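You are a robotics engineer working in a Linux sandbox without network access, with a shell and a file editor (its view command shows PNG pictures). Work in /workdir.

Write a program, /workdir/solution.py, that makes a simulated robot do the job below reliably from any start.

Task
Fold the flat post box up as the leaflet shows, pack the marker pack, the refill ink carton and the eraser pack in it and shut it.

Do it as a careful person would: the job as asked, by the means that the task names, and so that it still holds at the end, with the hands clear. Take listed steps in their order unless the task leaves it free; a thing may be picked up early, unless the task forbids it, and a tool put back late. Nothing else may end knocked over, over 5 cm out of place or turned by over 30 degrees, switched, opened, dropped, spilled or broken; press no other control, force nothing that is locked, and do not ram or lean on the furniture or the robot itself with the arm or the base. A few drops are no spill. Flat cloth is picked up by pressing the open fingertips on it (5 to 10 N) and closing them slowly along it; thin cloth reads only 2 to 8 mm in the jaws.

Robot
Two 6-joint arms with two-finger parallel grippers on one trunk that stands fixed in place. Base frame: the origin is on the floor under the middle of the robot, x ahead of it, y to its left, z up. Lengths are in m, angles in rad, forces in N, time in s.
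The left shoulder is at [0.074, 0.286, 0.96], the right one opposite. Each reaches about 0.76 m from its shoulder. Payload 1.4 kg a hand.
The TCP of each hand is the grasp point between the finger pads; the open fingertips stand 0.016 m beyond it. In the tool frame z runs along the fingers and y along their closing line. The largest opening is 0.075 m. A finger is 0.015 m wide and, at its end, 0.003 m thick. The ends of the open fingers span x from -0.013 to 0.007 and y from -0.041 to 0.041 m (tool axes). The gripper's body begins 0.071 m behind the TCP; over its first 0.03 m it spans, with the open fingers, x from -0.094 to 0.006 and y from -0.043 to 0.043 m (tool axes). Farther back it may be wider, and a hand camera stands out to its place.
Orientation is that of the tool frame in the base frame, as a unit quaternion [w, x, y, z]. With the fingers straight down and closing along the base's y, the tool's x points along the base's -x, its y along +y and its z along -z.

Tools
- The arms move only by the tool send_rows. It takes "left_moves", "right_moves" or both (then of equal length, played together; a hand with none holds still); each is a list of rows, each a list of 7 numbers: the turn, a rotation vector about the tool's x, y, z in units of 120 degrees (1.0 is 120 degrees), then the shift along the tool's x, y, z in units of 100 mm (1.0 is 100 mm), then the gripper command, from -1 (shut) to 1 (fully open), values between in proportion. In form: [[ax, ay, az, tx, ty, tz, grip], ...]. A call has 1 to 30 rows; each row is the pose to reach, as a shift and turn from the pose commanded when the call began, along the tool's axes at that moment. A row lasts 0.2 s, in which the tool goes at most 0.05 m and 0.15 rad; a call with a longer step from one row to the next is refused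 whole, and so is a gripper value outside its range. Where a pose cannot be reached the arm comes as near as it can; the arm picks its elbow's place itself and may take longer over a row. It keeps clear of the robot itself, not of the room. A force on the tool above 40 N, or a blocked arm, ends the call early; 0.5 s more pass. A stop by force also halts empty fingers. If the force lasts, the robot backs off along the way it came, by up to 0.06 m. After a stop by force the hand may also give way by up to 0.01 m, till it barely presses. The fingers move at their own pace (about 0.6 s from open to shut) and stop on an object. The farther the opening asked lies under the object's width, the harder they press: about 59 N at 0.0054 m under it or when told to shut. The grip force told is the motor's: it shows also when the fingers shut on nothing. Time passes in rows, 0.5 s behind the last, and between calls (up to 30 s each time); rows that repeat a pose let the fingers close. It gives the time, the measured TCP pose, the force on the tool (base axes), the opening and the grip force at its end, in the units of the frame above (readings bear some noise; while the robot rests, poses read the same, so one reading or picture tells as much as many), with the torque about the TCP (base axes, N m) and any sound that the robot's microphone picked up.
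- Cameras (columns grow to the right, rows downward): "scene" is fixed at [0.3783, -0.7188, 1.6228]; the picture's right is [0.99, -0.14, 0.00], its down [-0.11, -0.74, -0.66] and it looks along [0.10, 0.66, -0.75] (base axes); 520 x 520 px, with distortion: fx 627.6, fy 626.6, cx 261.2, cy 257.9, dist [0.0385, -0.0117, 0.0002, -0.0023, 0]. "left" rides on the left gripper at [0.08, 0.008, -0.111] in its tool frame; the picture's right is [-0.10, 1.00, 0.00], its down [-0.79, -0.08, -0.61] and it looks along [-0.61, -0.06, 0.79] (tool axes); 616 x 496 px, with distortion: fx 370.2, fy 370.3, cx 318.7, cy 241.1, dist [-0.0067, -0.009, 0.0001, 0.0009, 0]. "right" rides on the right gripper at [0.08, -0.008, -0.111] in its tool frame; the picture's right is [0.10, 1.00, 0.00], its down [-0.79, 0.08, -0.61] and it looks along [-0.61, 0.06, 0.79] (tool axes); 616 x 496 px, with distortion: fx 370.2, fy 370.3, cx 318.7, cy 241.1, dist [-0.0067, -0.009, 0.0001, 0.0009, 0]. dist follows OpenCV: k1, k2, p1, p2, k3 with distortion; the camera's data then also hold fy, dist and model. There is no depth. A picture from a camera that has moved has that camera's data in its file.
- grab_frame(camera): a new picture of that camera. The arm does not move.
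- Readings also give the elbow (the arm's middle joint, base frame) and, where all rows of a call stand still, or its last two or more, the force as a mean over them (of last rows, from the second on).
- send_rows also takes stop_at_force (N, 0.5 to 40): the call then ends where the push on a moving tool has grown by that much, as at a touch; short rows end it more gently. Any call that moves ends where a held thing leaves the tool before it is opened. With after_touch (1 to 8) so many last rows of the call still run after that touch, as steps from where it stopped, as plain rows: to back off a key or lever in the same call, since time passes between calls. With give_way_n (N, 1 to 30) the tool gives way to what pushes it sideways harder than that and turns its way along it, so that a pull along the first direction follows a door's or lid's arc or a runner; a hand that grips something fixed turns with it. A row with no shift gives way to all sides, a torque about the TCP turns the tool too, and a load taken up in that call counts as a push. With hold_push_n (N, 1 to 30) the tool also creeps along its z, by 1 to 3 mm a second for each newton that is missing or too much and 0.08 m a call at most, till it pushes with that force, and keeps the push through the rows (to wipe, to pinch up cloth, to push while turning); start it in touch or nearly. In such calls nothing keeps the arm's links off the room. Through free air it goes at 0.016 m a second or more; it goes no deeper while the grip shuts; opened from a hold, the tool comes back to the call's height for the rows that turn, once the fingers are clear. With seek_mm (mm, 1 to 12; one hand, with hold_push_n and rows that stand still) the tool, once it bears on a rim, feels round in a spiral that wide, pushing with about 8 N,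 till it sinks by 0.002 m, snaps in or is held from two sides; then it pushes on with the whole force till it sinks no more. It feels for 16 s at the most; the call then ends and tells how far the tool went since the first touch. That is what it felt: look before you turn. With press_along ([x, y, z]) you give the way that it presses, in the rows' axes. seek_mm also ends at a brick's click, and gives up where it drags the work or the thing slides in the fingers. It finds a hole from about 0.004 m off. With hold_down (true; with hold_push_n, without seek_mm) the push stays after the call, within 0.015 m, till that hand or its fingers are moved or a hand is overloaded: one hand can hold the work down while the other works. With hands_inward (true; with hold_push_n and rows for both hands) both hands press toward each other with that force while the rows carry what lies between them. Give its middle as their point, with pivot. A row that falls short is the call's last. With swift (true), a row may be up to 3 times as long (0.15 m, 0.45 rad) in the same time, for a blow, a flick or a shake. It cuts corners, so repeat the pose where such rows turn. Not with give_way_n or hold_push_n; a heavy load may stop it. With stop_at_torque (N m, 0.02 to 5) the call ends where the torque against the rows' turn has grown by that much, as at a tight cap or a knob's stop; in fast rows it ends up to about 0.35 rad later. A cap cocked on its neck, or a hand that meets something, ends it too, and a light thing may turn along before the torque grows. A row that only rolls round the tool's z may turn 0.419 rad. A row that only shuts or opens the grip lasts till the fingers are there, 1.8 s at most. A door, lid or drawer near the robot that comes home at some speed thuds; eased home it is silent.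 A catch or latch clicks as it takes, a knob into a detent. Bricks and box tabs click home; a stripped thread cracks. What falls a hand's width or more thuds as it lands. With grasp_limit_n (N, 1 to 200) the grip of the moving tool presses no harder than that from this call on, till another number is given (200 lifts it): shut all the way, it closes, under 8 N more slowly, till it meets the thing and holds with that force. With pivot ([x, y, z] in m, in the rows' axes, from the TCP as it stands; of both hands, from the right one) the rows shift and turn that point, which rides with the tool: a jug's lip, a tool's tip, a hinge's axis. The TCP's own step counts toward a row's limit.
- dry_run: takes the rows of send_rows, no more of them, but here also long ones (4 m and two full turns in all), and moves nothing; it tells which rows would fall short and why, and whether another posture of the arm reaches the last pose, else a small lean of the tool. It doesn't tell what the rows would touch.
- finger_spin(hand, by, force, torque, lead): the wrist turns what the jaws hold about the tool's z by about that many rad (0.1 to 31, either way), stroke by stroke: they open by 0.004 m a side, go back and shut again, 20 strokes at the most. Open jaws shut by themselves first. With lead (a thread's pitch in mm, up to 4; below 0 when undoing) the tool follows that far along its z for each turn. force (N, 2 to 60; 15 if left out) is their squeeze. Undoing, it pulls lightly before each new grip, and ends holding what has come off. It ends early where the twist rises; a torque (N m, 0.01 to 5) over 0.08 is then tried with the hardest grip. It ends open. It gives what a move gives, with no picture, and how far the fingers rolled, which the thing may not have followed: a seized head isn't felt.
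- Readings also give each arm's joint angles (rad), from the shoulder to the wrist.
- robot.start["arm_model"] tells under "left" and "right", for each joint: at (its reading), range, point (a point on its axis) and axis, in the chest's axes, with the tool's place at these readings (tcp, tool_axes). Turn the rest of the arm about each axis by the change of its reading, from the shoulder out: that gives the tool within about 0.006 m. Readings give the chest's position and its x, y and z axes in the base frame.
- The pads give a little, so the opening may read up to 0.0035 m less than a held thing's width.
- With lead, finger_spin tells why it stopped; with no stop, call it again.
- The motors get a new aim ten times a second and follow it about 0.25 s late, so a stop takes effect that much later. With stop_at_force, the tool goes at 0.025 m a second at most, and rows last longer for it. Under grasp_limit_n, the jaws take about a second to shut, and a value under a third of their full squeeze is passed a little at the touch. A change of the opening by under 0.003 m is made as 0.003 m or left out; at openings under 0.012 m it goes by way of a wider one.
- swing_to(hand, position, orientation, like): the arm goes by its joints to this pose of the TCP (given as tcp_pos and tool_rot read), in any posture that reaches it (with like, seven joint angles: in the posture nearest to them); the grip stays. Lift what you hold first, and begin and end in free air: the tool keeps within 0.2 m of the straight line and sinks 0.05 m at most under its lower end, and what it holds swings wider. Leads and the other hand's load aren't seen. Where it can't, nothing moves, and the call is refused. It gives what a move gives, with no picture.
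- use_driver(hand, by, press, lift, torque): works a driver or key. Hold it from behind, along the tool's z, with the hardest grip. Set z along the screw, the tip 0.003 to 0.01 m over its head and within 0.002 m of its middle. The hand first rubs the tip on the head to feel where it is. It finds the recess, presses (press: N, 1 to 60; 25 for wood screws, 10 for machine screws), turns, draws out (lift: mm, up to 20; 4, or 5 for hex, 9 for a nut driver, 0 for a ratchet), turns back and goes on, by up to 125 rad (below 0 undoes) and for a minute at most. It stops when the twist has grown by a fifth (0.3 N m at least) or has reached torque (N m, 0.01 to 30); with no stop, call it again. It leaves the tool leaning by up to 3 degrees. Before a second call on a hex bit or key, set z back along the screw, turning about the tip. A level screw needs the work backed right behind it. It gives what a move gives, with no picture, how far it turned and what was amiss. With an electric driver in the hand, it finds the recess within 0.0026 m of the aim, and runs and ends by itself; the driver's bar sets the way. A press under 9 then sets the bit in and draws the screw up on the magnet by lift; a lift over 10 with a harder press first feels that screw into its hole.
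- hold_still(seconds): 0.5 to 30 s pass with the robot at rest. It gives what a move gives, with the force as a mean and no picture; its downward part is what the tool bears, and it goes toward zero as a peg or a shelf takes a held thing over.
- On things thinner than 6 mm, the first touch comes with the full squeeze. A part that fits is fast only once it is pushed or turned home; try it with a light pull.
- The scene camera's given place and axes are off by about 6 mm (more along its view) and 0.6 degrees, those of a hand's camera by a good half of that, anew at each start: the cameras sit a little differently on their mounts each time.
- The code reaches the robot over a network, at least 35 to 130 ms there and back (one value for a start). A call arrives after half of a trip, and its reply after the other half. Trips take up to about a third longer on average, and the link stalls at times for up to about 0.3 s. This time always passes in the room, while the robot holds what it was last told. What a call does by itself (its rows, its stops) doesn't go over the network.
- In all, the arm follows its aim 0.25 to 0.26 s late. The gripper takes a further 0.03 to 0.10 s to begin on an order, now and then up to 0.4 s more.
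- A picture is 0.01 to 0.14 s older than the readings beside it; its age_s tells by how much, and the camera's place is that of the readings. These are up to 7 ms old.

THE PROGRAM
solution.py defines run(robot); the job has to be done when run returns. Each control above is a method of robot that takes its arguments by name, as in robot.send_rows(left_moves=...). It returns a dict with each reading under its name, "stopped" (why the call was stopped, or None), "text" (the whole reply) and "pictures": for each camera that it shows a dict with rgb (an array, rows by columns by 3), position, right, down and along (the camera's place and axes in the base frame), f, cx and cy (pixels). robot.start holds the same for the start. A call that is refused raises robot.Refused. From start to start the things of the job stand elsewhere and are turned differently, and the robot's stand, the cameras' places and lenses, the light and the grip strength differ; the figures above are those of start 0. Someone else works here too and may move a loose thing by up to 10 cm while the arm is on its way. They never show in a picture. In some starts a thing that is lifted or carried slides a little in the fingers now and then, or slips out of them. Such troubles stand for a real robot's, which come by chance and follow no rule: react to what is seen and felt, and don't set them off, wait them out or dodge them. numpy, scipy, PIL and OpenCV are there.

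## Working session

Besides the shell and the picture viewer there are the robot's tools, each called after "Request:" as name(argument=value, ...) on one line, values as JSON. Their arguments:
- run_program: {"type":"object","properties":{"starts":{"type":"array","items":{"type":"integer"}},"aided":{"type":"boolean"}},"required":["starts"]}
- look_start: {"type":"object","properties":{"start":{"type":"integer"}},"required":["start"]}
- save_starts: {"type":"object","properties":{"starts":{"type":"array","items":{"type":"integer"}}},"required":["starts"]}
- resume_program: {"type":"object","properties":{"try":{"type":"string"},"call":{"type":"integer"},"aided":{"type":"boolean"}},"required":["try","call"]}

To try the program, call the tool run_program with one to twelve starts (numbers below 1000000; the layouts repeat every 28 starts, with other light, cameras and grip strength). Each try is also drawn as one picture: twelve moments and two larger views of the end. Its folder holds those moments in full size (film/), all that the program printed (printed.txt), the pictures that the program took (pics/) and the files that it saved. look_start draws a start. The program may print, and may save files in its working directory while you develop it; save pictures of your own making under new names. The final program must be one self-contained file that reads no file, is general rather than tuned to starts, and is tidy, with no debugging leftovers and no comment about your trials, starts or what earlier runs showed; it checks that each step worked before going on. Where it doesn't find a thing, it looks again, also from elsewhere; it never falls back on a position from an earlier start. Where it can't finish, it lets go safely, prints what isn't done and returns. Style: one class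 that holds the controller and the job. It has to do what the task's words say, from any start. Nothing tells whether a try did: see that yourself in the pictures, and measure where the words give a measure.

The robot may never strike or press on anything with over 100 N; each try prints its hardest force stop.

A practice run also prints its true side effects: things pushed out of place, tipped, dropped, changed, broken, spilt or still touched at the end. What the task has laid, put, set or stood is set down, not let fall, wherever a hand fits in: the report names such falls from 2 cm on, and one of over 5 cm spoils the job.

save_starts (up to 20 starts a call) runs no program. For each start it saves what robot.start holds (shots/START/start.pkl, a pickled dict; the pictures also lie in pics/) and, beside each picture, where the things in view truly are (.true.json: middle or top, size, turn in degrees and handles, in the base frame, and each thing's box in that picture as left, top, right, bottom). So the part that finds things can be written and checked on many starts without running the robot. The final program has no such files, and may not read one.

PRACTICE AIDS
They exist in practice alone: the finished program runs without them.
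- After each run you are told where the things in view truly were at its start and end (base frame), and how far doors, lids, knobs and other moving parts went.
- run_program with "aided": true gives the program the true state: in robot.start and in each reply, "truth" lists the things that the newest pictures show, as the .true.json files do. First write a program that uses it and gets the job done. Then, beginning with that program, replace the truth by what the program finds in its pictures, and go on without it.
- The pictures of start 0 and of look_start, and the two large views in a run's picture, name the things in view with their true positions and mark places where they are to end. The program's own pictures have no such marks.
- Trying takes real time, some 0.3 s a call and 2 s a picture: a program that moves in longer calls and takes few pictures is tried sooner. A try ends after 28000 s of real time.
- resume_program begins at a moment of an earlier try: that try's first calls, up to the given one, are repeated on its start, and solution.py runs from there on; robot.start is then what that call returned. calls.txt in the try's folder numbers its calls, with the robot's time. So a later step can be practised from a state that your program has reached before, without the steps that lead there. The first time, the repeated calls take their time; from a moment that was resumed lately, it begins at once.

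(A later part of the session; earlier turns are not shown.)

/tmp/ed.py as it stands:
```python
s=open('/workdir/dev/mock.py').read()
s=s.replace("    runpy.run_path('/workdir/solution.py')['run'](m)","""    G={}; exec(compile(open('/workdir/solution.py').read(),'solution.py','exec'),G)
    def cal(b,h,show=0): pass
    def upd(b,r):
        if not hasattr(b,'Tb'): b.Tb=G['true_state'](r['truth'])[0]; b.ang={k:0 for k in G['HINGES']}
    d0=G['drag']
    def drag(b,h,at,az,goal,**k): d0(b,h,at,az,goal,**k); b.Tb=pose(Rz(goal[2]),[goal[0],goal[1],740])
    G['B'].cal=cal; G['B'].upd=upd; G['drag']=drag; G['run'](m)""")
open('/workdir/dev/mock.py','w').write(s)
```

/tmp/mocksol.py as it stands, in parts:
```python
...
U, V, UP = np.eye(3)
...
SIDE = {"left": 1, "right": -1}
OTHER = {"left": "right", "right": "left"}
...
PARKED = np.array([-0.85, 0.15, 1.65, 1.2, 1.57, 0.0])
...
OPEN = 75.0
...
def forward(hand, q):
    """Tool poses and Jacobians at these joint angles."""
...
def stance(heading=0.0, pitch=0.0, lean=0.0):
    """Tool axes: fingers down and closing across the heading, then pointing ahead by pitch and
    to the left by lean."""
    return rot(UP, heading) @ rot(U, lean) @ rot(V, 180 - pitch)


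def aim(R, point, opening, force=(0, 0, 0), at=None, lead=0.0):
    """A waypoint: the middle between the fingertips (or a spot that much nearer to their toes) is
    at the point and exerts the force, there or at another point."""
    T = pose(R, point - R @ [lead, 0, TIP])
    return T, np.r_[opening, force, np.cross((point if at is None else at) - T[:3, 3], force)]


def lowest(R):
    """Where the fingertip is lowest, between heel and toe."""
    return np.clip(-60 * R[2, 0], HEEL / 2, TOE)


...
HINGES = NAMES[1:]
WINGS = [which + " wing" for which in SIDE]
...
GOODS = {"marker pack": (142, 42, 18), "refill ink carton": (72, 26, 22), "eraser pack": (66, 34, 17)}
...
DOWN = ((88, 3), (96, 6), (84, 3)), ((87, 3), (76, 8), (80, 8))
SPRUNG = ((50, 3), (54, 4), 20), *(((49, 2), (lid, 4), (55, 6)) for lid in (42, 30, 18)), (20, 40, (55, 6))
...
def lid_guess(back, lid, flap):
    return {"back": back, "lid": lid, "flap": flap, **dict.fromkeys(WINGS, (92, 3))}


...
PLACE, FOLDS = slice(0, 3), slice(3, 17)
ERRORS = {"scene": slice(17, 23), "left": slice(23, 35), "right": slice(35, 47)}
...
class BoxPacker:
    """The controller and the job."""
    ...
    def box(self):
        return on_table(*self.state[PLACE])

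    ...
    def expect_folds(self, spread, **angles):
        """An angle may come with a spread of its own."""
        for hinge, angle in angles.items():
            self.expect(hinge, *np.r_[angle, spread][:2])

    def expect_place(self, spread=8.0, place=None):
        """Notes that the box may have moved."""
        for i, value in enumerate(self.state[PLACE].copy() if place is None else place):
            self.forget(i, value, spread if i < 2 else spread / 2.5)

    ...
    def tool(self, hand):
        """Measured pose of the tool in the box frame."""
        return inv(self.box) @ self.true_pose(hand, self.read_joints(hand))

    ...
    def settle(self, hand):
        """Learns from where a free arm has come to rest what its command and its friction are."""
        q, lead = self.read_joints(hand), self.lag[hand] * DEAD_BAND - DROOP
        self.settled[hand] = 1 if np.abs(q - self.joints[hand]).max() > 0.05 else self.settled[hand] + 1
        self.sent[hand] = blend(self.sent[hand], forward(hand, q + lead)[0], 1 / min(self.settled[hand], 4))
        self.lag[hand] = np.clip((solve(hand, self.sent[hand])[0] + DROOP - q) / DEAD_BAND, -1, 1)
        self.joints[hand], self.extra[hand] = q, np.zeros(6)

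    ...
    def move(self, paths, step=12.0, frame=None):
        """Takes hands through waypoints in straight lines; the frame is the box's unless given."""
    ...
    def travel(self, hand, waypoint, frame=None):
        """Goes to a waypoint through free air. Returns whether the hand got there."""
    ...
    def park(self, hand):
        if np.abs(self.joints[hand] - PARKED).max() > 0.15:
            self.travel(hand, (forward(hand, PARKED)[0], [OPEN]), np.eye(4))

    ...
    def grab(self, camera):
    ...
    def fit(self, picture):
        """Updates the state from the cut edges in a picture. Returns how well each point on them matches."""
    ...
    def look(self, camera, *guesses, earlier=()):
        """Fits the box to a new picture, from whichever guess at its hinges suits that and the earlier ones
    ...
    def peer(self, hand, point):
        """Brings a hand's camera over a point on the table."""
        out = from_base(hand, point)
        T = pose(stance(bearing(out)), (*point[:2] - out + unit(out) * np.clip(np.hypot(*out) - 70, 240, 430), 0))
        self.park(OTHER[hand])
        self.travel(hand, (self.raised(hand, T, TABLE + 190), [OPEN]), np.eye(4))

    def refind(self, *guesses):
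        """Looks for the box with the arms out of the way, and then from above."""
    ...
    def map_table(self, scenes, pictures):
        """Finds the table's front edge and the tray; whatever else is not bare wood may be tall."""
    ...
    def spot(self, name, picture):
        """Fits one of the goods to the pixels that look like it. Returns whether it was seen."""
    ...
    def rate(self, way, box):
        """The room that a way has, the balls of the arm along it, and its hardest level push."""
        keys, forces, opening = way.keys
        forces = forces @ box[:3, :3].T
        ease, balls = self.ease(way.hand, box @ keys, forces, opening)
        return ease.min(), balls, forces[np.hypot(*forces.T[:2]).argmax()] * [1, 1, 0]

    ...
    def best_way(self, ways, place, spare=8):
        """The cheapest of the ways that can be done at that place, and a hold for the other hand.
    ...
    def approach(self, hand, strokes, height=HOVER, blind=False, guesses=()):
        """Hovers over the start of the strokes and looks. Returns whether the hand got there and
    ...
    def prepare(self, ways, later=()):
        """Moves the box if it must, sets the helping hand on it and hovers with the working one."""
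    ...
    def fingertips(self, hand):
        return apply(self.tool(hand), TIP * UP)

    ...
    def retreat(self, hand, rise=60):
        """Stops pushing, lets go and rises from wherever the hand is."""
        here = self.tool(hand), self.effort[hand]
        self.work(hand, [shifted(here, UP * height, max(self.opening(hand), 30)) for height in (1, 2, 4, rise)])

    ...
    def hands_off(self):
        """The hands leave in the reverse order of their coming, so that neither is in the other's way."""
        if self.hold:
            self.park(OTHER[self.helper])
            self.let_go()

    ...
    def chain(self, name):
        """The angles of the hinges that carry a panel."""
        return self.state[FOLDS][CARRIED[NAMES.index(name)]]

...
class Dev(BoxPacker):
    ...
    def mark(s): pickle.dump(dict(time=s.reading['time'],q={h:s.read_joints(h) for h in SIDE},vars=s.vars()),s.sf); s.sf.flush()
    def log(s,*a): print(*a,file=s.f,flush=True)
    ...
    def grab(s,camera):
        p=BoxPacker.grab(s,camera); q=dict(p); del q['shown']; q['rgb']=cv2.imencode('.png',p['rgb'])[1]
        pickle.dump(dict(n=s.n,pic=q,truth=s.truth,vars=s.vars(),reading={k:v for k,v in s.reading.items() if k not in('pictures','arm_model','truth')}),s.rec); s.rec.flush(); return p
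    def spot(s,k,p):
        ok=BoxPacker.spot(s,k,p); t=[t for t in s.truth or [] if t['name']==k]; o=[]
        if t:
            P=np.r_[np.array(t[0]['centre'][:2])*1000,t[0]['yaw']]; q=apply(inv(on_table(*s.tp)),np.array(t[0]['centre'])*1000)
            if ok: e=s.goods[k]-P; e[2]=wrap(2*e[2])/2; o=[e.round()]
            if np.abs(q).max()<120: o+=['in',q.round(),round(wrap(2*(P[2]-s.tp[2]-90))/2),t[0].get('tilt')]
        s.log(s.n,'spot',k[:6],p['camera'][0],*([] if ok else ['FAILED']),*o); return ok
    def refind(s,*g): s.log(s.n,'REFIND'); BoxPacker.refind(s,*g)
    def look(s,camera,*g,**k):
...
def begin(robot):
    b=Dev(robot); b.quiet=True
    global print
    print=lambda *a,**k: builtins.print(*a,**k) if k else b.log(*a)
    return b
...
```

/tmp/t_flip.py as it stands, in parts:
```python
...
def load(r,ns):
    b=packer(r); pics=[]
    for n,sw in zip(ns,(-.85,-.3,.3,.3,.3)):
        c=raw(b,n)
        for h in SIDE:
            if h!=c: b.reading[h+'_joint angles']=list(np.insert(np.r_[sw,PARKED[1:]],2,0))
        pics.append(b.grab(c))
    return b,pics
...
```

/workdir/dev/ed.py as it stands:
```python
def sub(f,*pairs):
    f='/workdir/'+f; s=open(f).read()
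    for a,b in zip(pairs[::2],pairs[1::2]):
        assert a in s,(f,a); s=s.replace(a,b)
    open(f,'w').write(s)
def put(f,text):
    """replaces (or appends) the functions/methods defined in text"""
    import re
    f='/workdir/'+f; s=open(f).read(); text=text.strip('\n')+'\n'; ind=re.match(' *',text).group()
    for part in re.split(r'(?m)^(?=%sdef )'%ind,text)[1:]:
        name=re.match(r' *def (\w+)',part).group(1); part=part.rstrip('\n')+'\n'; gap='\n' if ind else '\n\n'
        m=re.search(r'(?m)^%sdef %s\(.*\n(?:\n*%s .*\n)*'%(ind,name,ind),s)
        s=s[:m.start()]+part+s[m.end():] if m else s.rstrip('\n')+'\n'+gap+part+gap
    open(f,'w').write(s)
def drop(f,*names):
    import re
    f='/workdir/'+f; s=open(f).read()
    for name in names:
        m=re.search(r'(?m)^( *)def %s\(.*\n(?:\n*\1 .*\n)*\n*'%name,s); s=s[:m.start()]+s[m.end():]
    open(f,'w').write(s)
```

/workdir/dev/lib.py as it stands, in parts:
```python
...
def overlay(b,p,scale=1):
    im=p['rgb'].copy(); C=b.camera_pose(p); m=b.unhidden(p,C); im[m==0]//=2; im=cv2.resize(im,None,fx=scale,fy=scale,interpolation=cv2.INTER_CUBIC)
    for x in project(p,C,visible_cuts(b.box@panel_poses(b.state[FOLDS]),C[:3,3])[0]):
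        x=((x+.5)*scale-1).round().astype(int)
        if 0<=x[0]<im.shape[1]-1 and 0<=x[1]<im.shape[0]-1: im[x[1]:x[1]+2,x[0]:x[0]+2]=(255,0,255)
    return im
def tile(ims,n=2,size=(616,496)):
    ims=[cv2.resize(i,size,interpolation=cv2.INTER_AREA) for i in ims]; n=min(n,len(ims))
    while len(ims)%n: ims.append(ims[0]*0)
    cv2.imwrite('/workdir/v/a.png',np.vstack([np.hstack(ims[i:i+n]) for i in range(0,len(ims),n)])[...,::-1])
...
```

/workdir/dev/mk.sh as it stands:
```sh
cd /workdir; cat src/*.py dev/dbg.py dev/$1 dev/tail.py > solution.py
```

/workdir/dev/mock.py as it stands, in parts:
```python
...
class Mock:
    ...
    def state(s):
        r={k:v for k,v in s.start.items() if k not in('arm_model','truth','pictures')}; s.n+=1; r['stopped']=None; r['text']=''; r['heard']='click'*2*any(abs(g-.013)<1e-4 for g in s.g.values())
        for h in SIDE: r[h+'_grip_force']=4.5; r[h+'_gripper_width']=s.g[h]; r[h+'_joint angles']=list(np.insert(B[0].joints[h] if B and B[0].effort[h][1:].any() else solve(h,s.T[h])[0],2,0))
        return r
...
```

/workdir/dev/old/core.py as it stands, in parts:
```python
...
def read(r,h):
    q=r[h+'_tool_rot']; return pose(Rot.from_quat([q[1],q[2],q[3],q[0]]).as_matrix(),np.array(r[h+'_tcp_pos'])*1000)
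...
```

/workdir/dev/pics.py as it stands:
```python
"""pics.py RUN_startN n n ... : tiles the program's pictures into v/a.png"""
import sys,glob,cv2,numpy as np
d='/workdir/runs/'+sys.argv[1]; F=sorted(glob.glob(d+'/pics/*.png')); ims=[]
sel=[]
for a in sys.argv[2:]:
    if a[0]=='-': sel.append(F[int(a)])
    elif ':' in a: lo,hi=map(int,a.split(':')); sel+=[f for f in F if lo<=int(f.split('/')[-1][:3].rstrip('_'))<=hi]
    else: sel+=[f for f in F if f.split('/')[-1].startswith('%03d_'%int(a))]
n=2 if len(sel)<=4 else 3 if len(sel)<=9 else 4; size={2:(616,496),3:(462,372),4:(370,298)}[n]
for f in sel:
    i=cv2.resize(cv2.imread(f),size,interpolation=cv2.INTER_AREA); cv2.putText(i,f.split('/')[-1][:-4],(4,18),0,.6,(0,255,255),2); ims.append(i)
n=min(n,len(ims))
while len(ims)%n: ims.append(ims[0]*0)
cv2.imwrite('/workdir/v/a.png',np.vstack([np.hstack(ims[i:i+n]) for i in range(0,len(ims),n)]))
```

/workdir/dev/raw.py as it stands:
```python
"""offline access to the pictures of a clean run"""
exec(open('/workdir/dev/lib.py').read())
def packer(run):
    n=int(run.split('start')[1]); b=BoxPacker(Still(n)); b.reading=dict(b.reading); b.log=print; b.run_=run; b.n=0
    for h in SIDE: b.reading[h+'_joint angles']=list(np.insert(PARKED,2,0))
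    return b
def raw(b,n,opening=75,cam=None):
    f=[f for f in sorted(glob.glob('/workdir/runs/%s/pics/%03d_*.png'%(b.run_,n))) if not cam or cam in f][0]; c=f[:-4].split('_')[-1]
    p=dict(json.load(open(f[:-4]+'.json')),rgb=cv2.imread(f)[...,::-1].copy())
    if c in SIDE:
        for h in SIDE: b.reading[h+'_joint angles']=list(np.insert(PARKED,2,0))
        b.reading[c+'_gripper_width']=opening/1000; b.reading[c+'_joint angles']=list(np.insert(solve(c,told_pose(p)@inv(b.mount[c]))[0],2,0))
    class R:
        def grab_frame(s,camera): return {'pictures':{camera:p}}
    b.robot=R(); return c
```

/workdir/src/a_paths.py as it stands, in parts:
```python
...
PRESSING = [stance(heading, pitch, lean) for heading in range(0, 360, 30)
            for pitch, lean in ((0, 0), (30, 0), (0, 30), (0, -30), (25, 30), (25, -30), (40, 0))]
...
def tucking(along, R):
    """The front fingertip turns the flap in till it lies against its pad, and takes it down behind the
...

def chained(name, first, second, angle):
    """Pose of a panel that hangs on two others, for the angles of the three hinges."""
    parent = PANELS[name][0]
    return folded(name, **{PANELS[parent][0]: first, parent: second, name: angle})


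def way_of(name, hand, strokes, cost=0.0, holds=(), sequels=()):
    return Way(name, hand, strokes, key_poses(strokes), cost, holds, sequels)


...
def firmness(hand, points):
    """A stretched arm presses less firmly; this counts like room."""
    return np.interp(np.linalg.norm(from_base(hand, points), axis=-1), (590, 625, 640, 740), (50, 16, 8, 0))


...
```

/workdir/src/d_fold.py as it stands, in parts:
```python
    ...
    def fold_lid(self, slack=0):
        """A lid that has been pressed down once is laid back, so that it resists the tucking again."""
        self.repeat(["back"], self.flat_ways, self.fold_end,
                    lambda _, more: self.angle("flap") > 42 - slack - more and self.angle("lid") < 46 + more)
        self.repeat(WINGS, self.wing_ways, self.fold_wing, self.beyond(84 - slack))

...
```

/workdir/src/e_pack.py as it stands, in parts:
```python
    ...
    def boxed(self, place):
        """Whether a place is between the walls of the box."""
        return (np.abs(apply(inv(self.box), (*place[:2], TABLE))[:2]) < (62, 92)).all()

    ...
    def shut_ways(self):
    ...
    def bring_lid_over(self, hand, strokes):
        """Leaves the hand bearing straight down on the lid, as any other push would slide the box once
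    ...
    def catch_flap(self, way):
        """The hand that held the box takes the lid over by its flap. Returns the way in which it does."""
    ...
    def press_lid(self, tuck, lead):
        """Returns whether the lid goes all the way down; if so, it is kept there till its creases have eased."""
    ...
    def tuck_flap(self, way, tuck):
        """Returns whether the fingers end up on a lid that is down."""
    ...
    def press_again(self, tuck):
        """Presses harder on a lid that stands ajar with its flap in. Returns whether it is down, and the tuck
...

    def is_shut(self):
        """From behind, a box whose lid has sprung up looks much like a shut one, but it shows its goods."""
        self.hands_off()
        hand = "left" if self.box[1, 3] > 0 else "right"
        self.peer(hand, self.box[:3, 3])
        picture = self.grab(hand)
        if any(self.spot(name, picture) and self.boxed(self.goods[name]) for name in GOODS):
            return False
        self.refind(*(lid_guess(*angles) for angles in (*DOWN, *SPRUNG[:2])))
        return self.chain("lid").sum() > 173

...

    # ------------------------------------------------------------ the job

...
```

View /workdir/v/a.png

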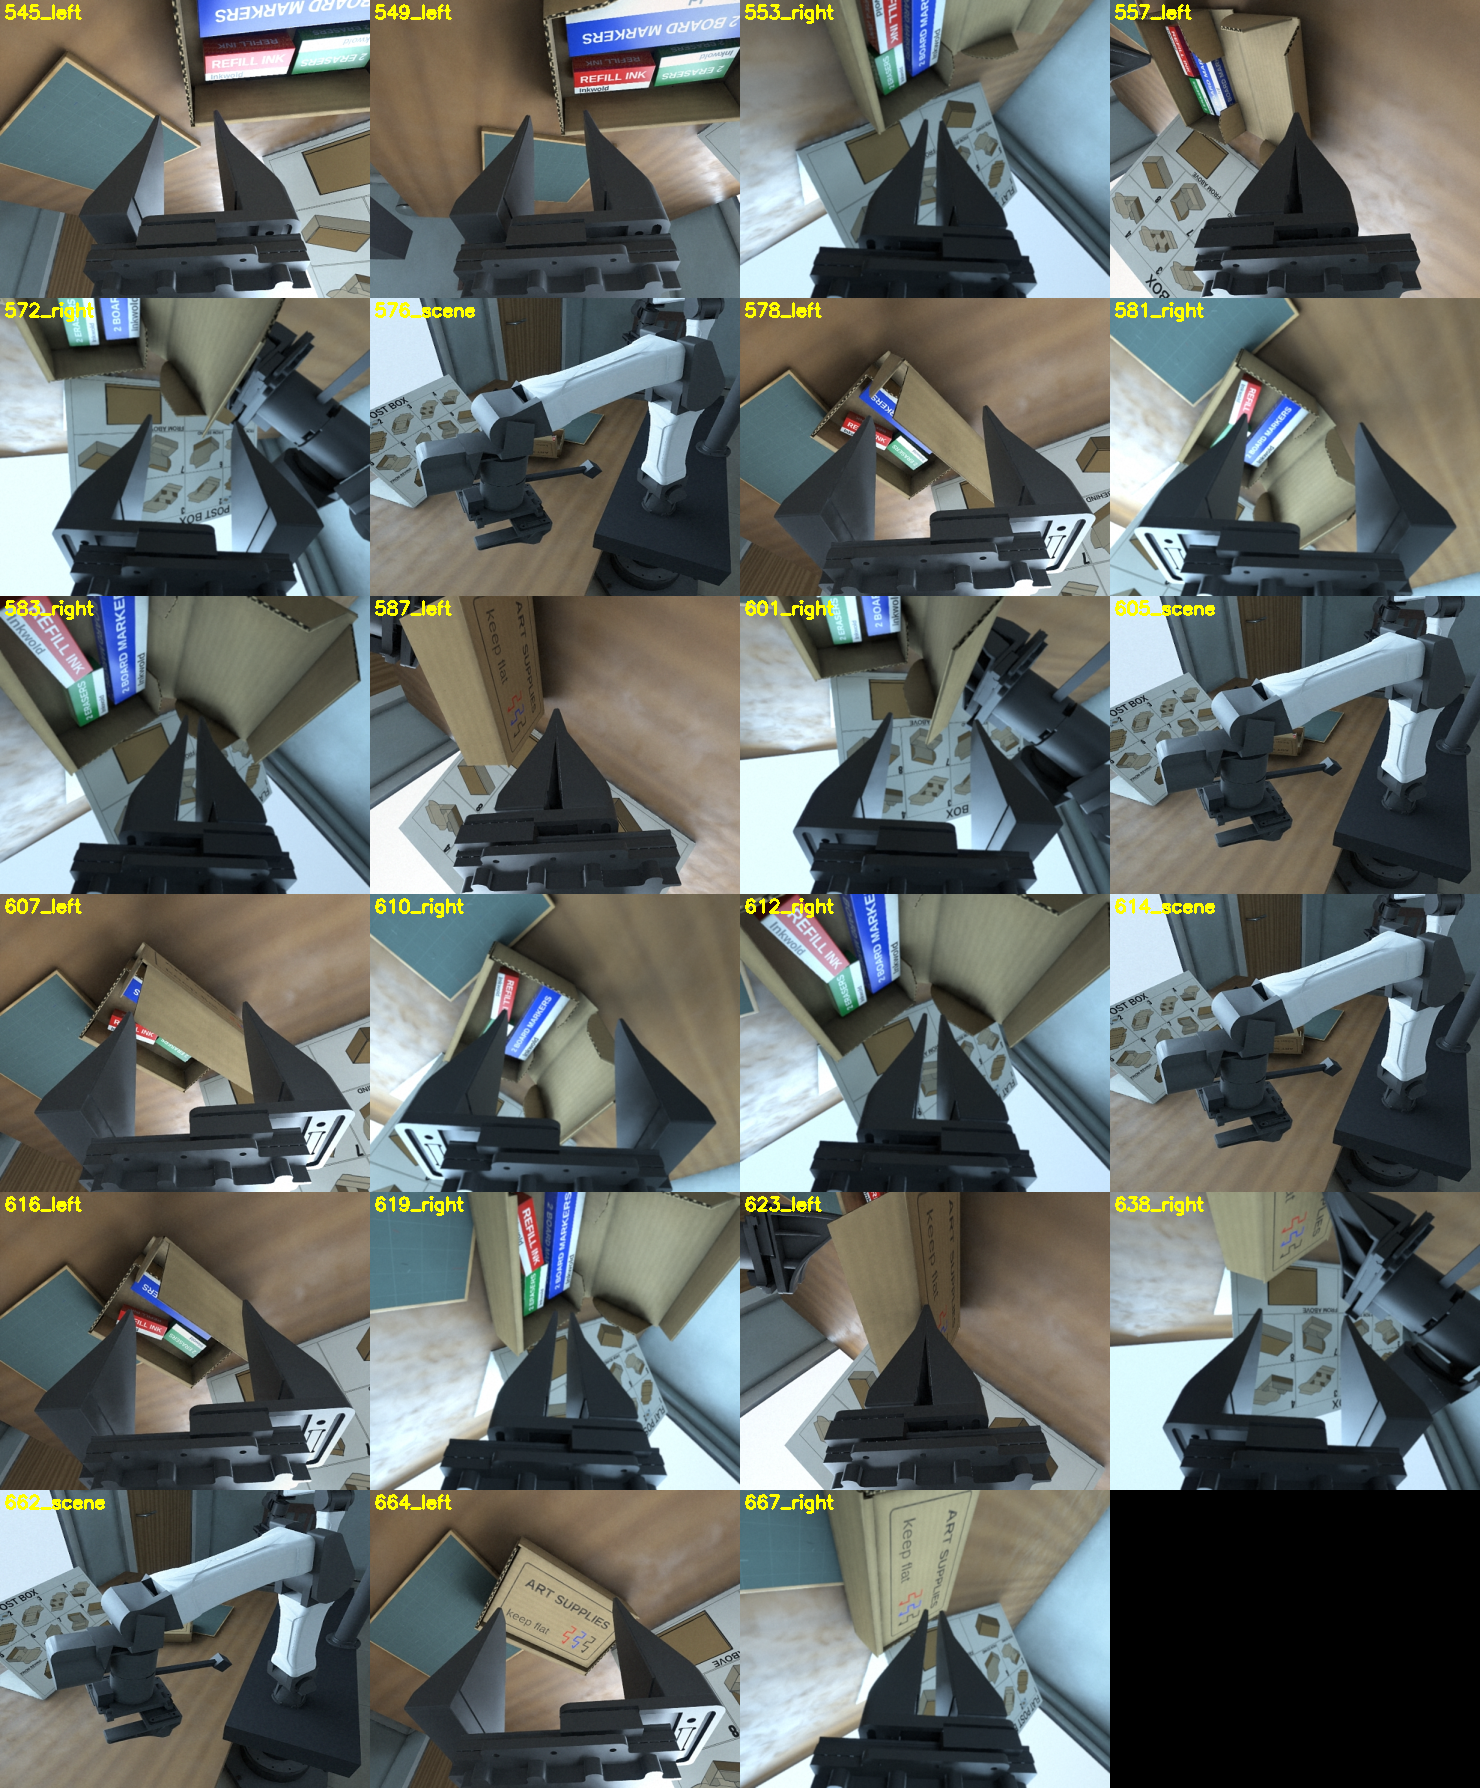

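```bash
cd /workdir; cat > /tmp/r99.py <<'EOF'
exec(open('/workdir/dev/raw.py').read())
run='117_start99'; b=packer(run)
F=sorted(glob.glob('/workdir/runs/%s/pics/*.png'%run))
base=dict({'left side':90,'right side':90,'front':89.4,'top':82,'inner':97},**{n:89.5 for n in HINGES if 'ear' in n})
b.expect_folds(.5,**base)
def L(n,o,*g,spread=8,place=None):
    c=raw(b,n,o); b.expect_place(spread,place); m=b.look(c,*g); print(n,c,round(m,2),b.state[PLACE].round(1),b.chain('flap').round(),flush=True); return overlay(b,b.picture)
ims=[]
G=[lid_guess(*a) for a in SPRUNG]
ims.append(L(578,75,*G,spread=30,place=(475,80,106)))
ims.append(L(581,75,*G)); ims.append(L(578,75,*G)); ims.append(L(583,8)); ims.append(L(587,0))
pickle.dump({k:v for k,v in b.__dict__.items() if k not in('robot','log')},open('/tmp/b99.pkl','wb'))
b.expect_folds(1,back=90.5)
ims.append(L(601,55,*[{'lid':(l,4),'flap':(f,5)} for l in (25,35,45,55) for f in (45,55)]))
ims.append(L(607,75,*G)); ims.append(L(610,75,*G)); ims.append(L(612,8)); ims.append(L(616,75,*G)); ims.append(L(619,8)); ims.append(L(623,0))
print({h:b.state[ERRORS[h]].round(1) for h in SIDE})
tile(ims,4,(370,298))
EOF
time python /tmp/r99.py
```

```text
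578 left 0.7 [469.2  65.2 103.2] [40. 37. 58.]
581 right 0.64 [475.6  65.6 104.4] [46. 31. 62.]
578 left 0.66 [471.   66.  104.6] [41. 57. 55.]
583 right 0.43 [479.1  69.6 105.7] [40. 58. 57.]
587 left 0.0 [479.1  69.6 105.7] [40. 58. 57.]
601 right 0.0 [479.1  69.6 105.7] [90. 25. 45.]
607 left 0.74 [471.   68.6 108.6] [49. 32. 57.]
610 right 0.59 [468.4  67.4 107.2] [50. 25. 58.]
612 right 0.44 [471.4  68.9 111.7] [50. 26. 54.]
616 left 0.66 [472.1  69.7 109.2] [48. 28. 55.]
619 right 0.57 [468.5  71.5 108.1] [49. 26. 51.]
623 left 0.55 [468.9  67.9 109.4] [50. 24. 52.]
{'left': array([-0.4,  0.3, -0.3,  2.6,  2.2,  1.7,  6.2,  1.1, -0.3, -0.9, -0.2,  1.6]), 'right': array([ 0.6,  0.2,  0.6, -2.5, -0.4,  3.6, -8.7,  2.4,  0.8, -1.5, -0.5,  2.8])}
real	0m31.968s
user	0m30.907s
sys	0m1.160s
```

View /workdir/v/a.png

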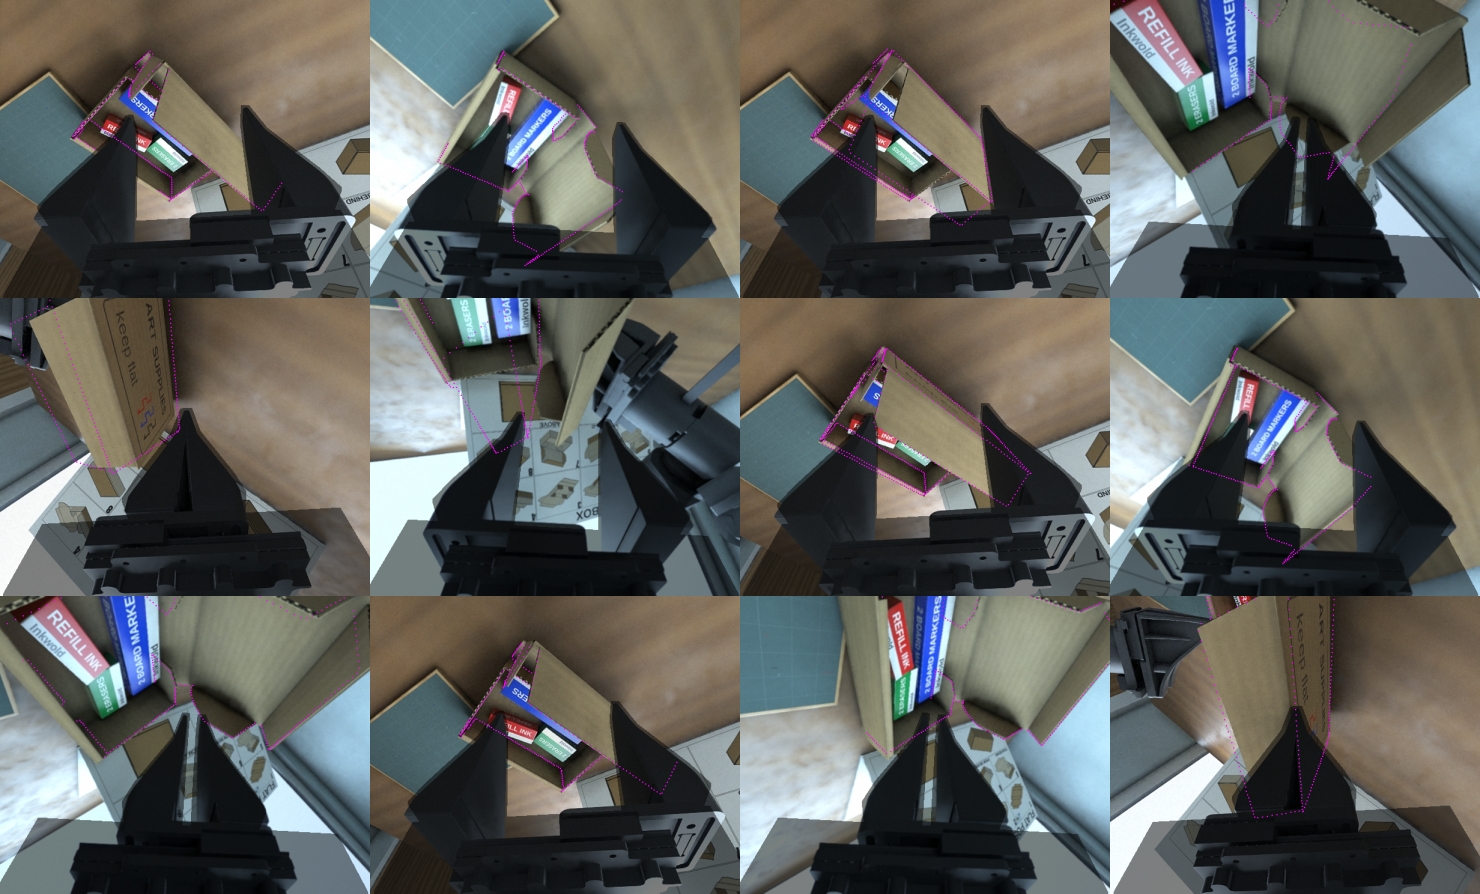

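```bash
cd /workdir; for d in runs/110_* runs/113_* runs/114_* runs/117_*; do python - $d <<'EOF'
import sys
L=[l.split() for l in open(sys.argv[1]+'/calls.txt')]
H=[(int(l[0]),round(float(l[1])-float(p[1]))) for p,l in zip(L,L[1:]) if l[3]=='hold_still']
if len(H)!=2: print(sys.argv[1],len(L),H)
EOF
done; cat > /tmp/r99b.py <<'EOF'
exec(open('/workdir/dev/raw.py').read())
b=packer('117_start99'); b.__dict__.update(pickle.load(open('/tmp/b99.pkl','rb')))
def L(n,o,*g,spread=8,place=None):
    c=raw(b,n,o); b.expect_place(spread,place); m=b.look(c,*g); print(n,c,round(m,2),b.state[PLACE].round(1),b.chain('flap').round(),flush=True); return overlay(b,b.picture)
G=[lid_guess(a,l,55) for a in (45,60,75) for l in (15,30,45)]
ims=[L(572,55,*G,spread=12,place=(470,67,106)),L(601,55,*G,spread=12,place=(470,67,106))]
G=[lid_guess(a,l,55) for a in (10,25) for l in (10,25)]
ims+=[L(553,8,*G,spread=15,place=(470,85,104)),L(557,0,*G)]
G=[lid_guess(90,l,55) for l in (30,45,55)]
ims+=[L(638,55,*G,spread=12,place=(470,67,106))]
G=[lid_guess(*a) for a in DOWN]
ims+=[L(664,75,*G,spread=20,place=(490,25,106))]
tile(ims,3,(462,372))
EOF
python /tmp/r99b.py
```

```text
runs/110_start69 367 []
runs/113_start77 209 []
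runs/117_start99 669 [(512, 6), (540, 7), (577, 6), (631, 6)]
572 right 0.7 [463.5  72.9 102.2] [48. 30. 54.]
601 right 0.71 [468.1  71.4 102.6] [65. 29. 57.]
553 right 0.5 [467.9 181.3 102.5] [-1.  2. 52.]
557 left 0.53 [446.6 186.8 103.5] [41.  4. 40.]
638 right 0.47 [470.   64.3 104.9] [99. 37. 53.]
664 left 0.74 [503.8  25.1 104.1] [84. 96. 84.]
```

View /workdir/v/a.png

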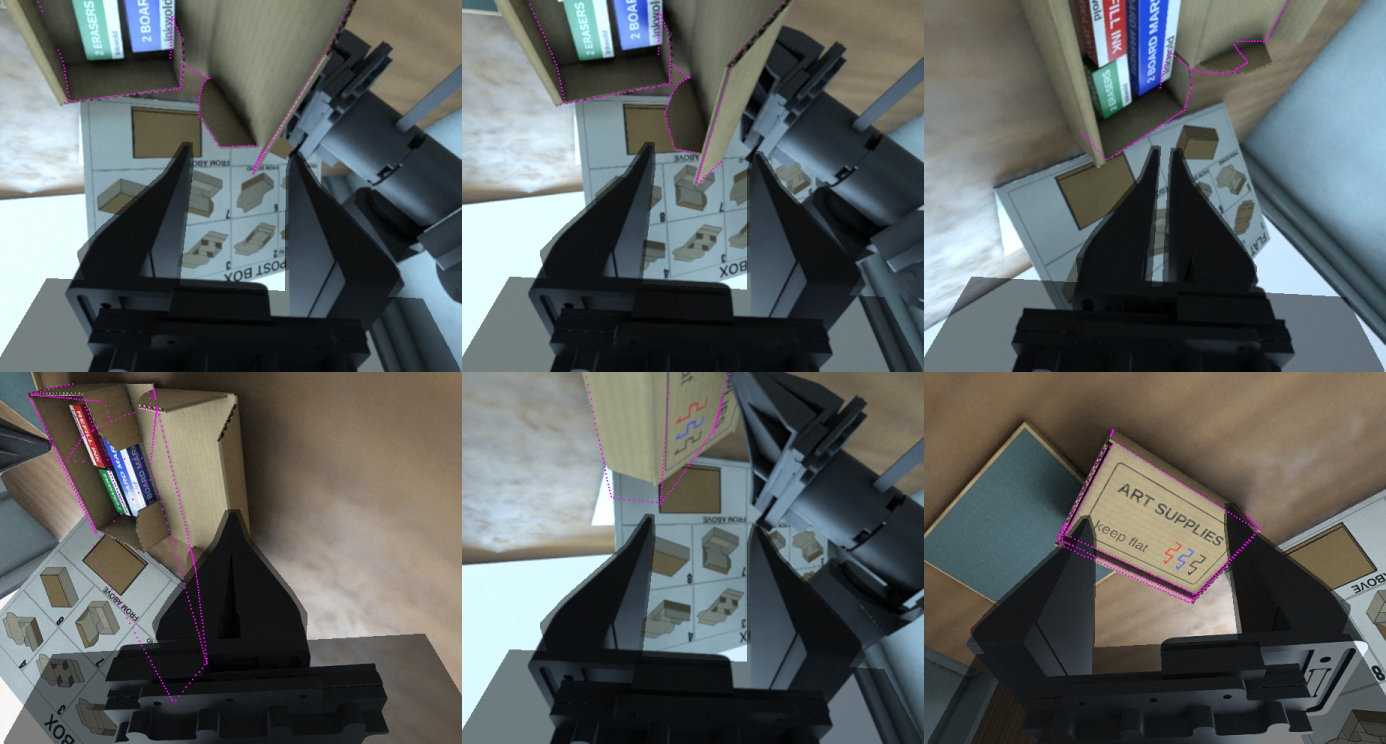

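```bash
cd /workdir; python - <<'EOF'
exec(open('/workdir/dev/ed.py').read())
s=open('/workdir/src/e_pack.py').read()
a=s.index('    def is_shut(self):'); b=s.index('    # ------------------------------------------------------------ the job')
s=s[:a]+'''    def shows_goods(self):
        """From behind, a box whose lid has sprung up looks much like a shut one, but it shows its goods."""
        self.hands_off()
        hand = "left" if self.box[1, 3] > 0 else "right"
        self.peer(hand, self.box[:3, 3])
        picture = self.grab(hand)
        return any(self.spot(name, picture) and self.boxed(self.goods[name]) for name in GOODS)

    def shut(self):
        """One hand brings the lid over; the other holds the box, then tucks the flap in."""
        tuck = None
        for _ in range(7):
            if tuck and self.chain("lid").sum() > 150:
                home, tuck = self.press_again(tuck)
            else:
                with suppress(RuntimeError):
                    self.fold_lid(6)
                way = self.prepare(self.shut_ways())
                self.log(self.n, "== shut")
                tuck = self.bring_lid_over(way.hand, way.strokes) and self.catch_flap(way)
                self.move({way.hand: way.strokes["leave"]}, 9)
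                home = tuck and self.tuck_flap(way, tuck)
            if tuck and not home:  # a wing may have landed on its side wall
                self.limp = {"back", *WINGS}
            covered = tuck and not self.shows_goods()
            outcomes = (*DOWN, *SPRUNG[:2]) if covered else (*SPRUNG, DOWN[1]) if tuck else SPRUNG[1:]
            self.guesses = [lid_guess(*angles) for angles in outcomes]
            self.refind(*self.guesses)
            if home and covered and self.chain("lid").sum() > 173:
                return
        raise RuntimeError("the lid does not stay shut")

'''+s[b:]
open('/workdir/src/e_pack.py','w').write(s)
EOF
cat > /tmp/r99c.py <<'EOF'
exec(open('/workdir/dev/raw.py').read())
def fresh():
    b=packer('117_start99'); b.__dict__.update(pickle.load(open('/tmp/b99.pkl','rb'))); return b
def L(b,n,o,*g,**k):
    c=raw(b,n,o); b.expect_place(); m=b.look(c,*g,**k); print('  ',n,c,round(m,2),b.state[PLACE].round(1),b.chain('flap').round(),flush=True); return m
for tag,out in (('old',(*SPRUNG,DOWN[1])),('new',(*DOWN,*SPRUNG[:2]))):
    b=fresh(); b.expect_place(8,(470,64,105)); G=[lid_guess(*a) for a in out]; print(tag)
    seen=[b.picture] if L(b,662,75,*G) else []
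    L(b,664,75,*G,earlier=seen)
print('slid')
for y in (181,170,160):
    b=fresh(); b.expect_place(8,(450,y,103)); G=[lid_guess(*a) for a in SPRUNG[1:]]
    seen=[b.picture] if L(b,576,75,*G) else []
    L(b,578,75,*G,earlier=seen) or L(b,581,75,*G)
EOF
time python /tmp/r99c.py; ls runs/117_start95/pics/*.png | xargs -n1 basename | sed 's/.png//; s/_left/l/; s/_right/r/; s/_scene/S/' | tr '\n' ' '
```

```text
old
   662 scene 0.42 [472.1  64.2 102.1] [87. 75. 80.]
   664 left 0.49 [483.1  48.8 104.1] [92. 88. 80.]
new
   662 scene 0.42 [472.1  64.2 102.1] [87. 75. 80.]
   664 left 0.63 [483.3  48.2 103.3] [92. 82. 84.]
slid
   576 scene 0.52 [515.3 235.8 119.8] [48. 38. 55.]
   578 left 0.0 [520.7 231.4 119.4] [34. 14. 63.]
   581 right 0.0 [520.7 231.4 119.4] [49. 42. 55.]
   576 scene 0.55 [515.6 233.2 120. ] [48. 38. 55.]
   578 left 0.0 [518.7 229.9 119.4] [37. 11. 61.]
   581 right 0.0 [518.7 229.9 119.4] [49. 42. 55.]
   576 scene 0.52 [515.5 232.6 119.9] [48. 38. 55.]
   578 left 0.0 [518.8 229.1 119.4] [37. 11. 62.]
   581 right 0.0 [518.8 229.1 119.4] [49. 42. 55.]
000l 000r 000S 004S 007S 011S 012l 013r 017r 023l 055l 062l 068r 099r 104l 109r 140r 145l 152l 157r 161l 170l 177l 181l 185r 191l 199l 206l 213l 218r 222l 230l 232l 240l 247l 252l 254l 258l 263r 267l 274l 277l 293l 300l 304l 306l 312l 314l 318r 343l 350r 354l 359l 362r 366l 375l 377l 384l 390l 394l 397r 402l 414l 419r 423l 435l 441l 447l 450r 454l 466l 470r 474l 486l 490S 492l 495r 498l 502l 505r 509r 515r 517r 522S 524l 527r 529r 532r 538r 540r 545S 547l 550r 553l 556l 562l 564l 569S 571l 573l 577l 581r 585l 602r 625S 627l 630r 637S 639l 642r 649S 651l 654r 661S 663l 666r 673l 675S 677l 
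real	1m22.830s
user	1m28.554s
sys	0m3.430s
```

```bash
cd /workdir; python dev/pics.py 117_start95 602 627 630 639 642 654 666 673 677; sed -n 540,622p runs/117_start95/calls.txt | awk '{printf "%s:%s%s ", $1, $2, ($4=="grab_frame"?"G":($4=="hold_still"?"H":""))}'
```

```text
540:1332.7H 541:1334.1 542:1334.9 543:1335.7 544:1338.7 545:1342.0 546:1342.1G 547:1344.1 548:1347.3 549:1348.8 550:1352.2 551:1356.2 552:1357.6 553:1358.4 554:1359.3 555:1360.7 556:1361.7 557:1362.5 558:1363.7 559:1365.1 560:1368.2 561:1370.4 562:1371.2 563:1372.0 564:1373.2 565:1376.2 566:1379.4 567:1381.2 568:1385.9 569:1386.0G 570:1395.3 571:1395.4G 572:1413.8 573:1418.9 574:1419.0G 575:1420.0 576:1424.5 577:1425.3 578:1426.1 579:1429.1 580:1434.3 581:1434.4G 582:1443.5 583:1443.5G 584:1461.0 585:1466.6 586:1466.7G 587:1467.8 588:1472.0 589:1472.8 590:1473.6 591:1476.7 592:1482.3 593:1482.4G 594:1491.3 595:1491.4G 596:1509.0 597:1515.0 598:1515.1G 599:1516.2 600:1520.6 601:1521.4 602:1522.2 603:1525.3 604:1531.1 605:1531.2G 606:1540.3 607:1540.4G 608:1558.1 609:1564.4 610:1564.5G 611:1565.5 612:1570.0 613:1590.5H 614:1593.2 615:1599.4 616:1603.0 617:1603.2G 618:1607.1 619:1607.2G 620:1614.3 621:1614.4G 622:1626.8 
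```

View /workdir/v/a.png

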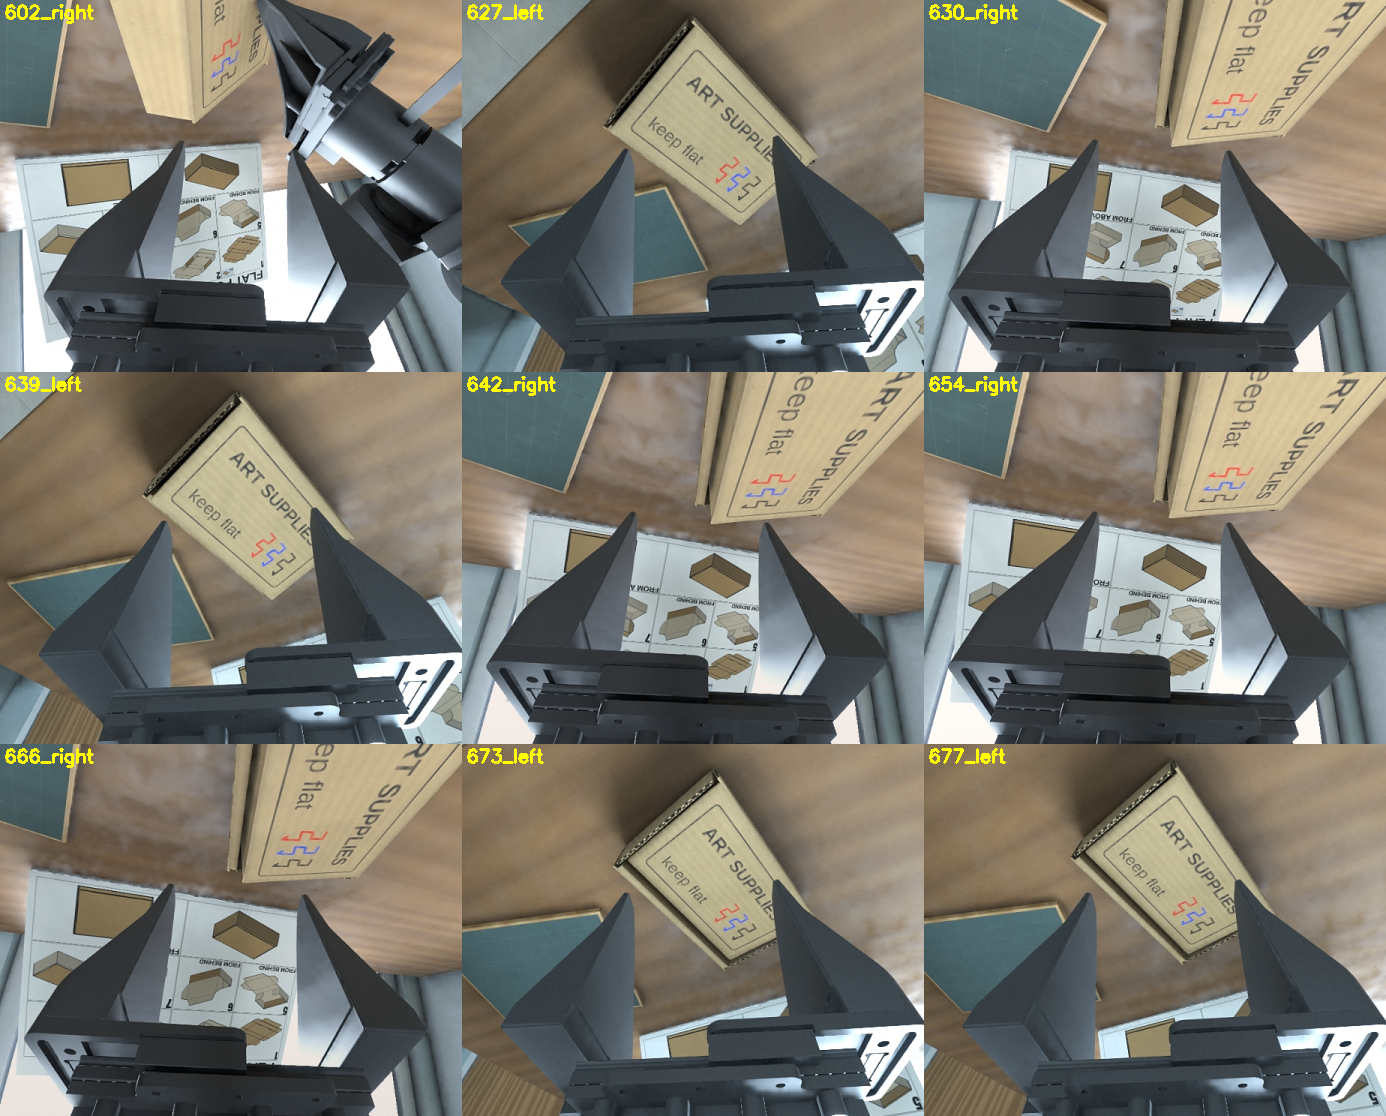

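```bash
cd /workdir; python - <<'EOF'
exec(open('/workdir/dev/ed.py').read())
sub('src/a_paths.py','''def chained(name, first''','''def patting(along, R):
    """The shut fingertips press on the front of the lid."""
    return {"press": [aim(R, np.array([-34, along, 50]), 0, -force * UP, lead=lowest(R)) for force in (5, 11)]}


def chained(name, first''')
put('src/e_pack.py','''
    def press_again(self, tuck, along):
        """The better placed hand presses harder on a lid that stands ajar with its flap in. Returns whether
        it is down, and the tuck unless the fingers sank into a box that is open after all."""
        ways = [way_of("lid", hand, patting(along, R), 3 * R[2, 2] - firmness(hand, self.box[:3, 3]) / 25)
                for hand, R in product(SIDE, PRESSING)]
        way = self.best_way(ways, self.state[PLACE])[0] or tuck
        self.park(OTHER[way.hand])
        if not self.approach(way.hand, {"press": way.strokes["press"]}, 75, True):
            return False, tuck
        self.log(self.n, "== press again", way.hand, way.strokes["press"][0][0][:3, 2])
        home, sunk = self.press_lid(way, 45), self.fingertips(way.hand)[2] < 38
        self.retreat(way.hand, 80)
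        self.settle(way.hand)
        return home, None if sunk else tuck
''')
sub('src/e_pack.py','''        for _ in range(7):
            if tuck and self.chain("lid").sum() > 150:
                home, tuck = self.press_again(tuck)''','''        for along in (0, 0, 45, -45, 0, 45, -45):
            if tuck and self.chain("lid").sum() > 150:
                home, tuck = self.press_again(tuck, along)''')
EOF
cat > dev/y95.py <<'EOF'
def run(robot):
    Dev.anew=True
    P={h:robot.grab_frame(camera=h)['pictures'][h] for h in SIDE}; robot.start['pictures'].update(P)
    b=begin(robot); b.quiet=False
    def survey(s):
        s.grab('scene'); s.grab('left')
        s.expect_place(3,s.tp)
        A=dict({'left side':90,'right side':90,'front':89,'top':82,'inner':97,'back':87,'lid':85,'flap':84,'left wing':92,'right wing':92},**{n:89 for n in HINGES if 'ear' in n}); A.update({k:v for k,v in s.ta.items() if k in HINGES})
        s.expect_folds(2,**A); s.log(s.tp,s.ta); s.clicks=2; s.limp=set(); s.packed=set(GOODS)
        scenes=[]
        for swing in (-0.85,-0.3,0.3):
            for hand in SIDE: s.travel(hand,(forward(hand,np.r_[swing,PARKED[1:]])[0],[OPEN]),np.eye(4))
            scenes.append(s.grab('scene'))
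        pics=scenes+[s.grab(h) for h in SIDE]
        for p in pics[-3:]: s.fit(p)
        s.map_table(scenes,pics); s.log('tray',s.tray)
        s.peer('right',s.box[:3,3]); s.look('right'); s.log(s.ta)
        s.mark()
    Dev.survey=survey
    for k in ('fold_walls','check_ears','pack_goods'): setattr(Dev,k,lambda s:0)
    tuck=way_of('flap','right',tucking(0,stance(90,15)))
    Dev.fold_lid=lambda *a:0
    Dev.prepare=lambda s,w:way_of('lid','left',{'leave':[(s.tool('left'),s.effort['left'])]})
    Dev.shut_ways=lambda s:0; Dev.bring_lid_over=lambda *a:True; Dev.catch_flap=lambda *a:tuck; Dev.tuck_flap=lambda *a:False
    b.run(); b.log(b.ta)
EOF
sh dev/mk.sh y95.py; python - <<'EOF'
exec(open('/workdir/dev/lib.py').read())
b=BoxPacker.__new__(BoxPacker); b.__dict__.update(pickle.load(open('/tmp/b99.pkl','rb'))); b.log=print; b.hold=None
for place in ((520,145,103),(450,0,100),(330,130,93),(500,20,106)):
    b.expect_place(1,place); t=time.time()
    ways=[way_of("lid", hand, patting(0, R), 3 * R[2, 2] - firmness(hand, b.box[:3, 3]) / 25) for hand, R in product(SIDE, PRESSING)]
    w=b.best_way(ways,b.state[PLACE])[0]; print(place,w and (w.hand,w.strokes['press'][0][0][:3,2],round(b.rate(w,b.box)[0])),round(time.time()-t,1))
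EOF
```

```text
(520, 145, 103) ('left', array([-0.,  0., -1.]), 26) 0.2
(450, 0, 100) ('right', array([-0.,  0., -1.]), 28) 0.2
(330, 130, 93) ('left', array([ 0., -0., -1.]), 43) 0.2
(500, 20, 106) ('right', array([-0. , -0.5, -0.9]), 34) 0.2
```

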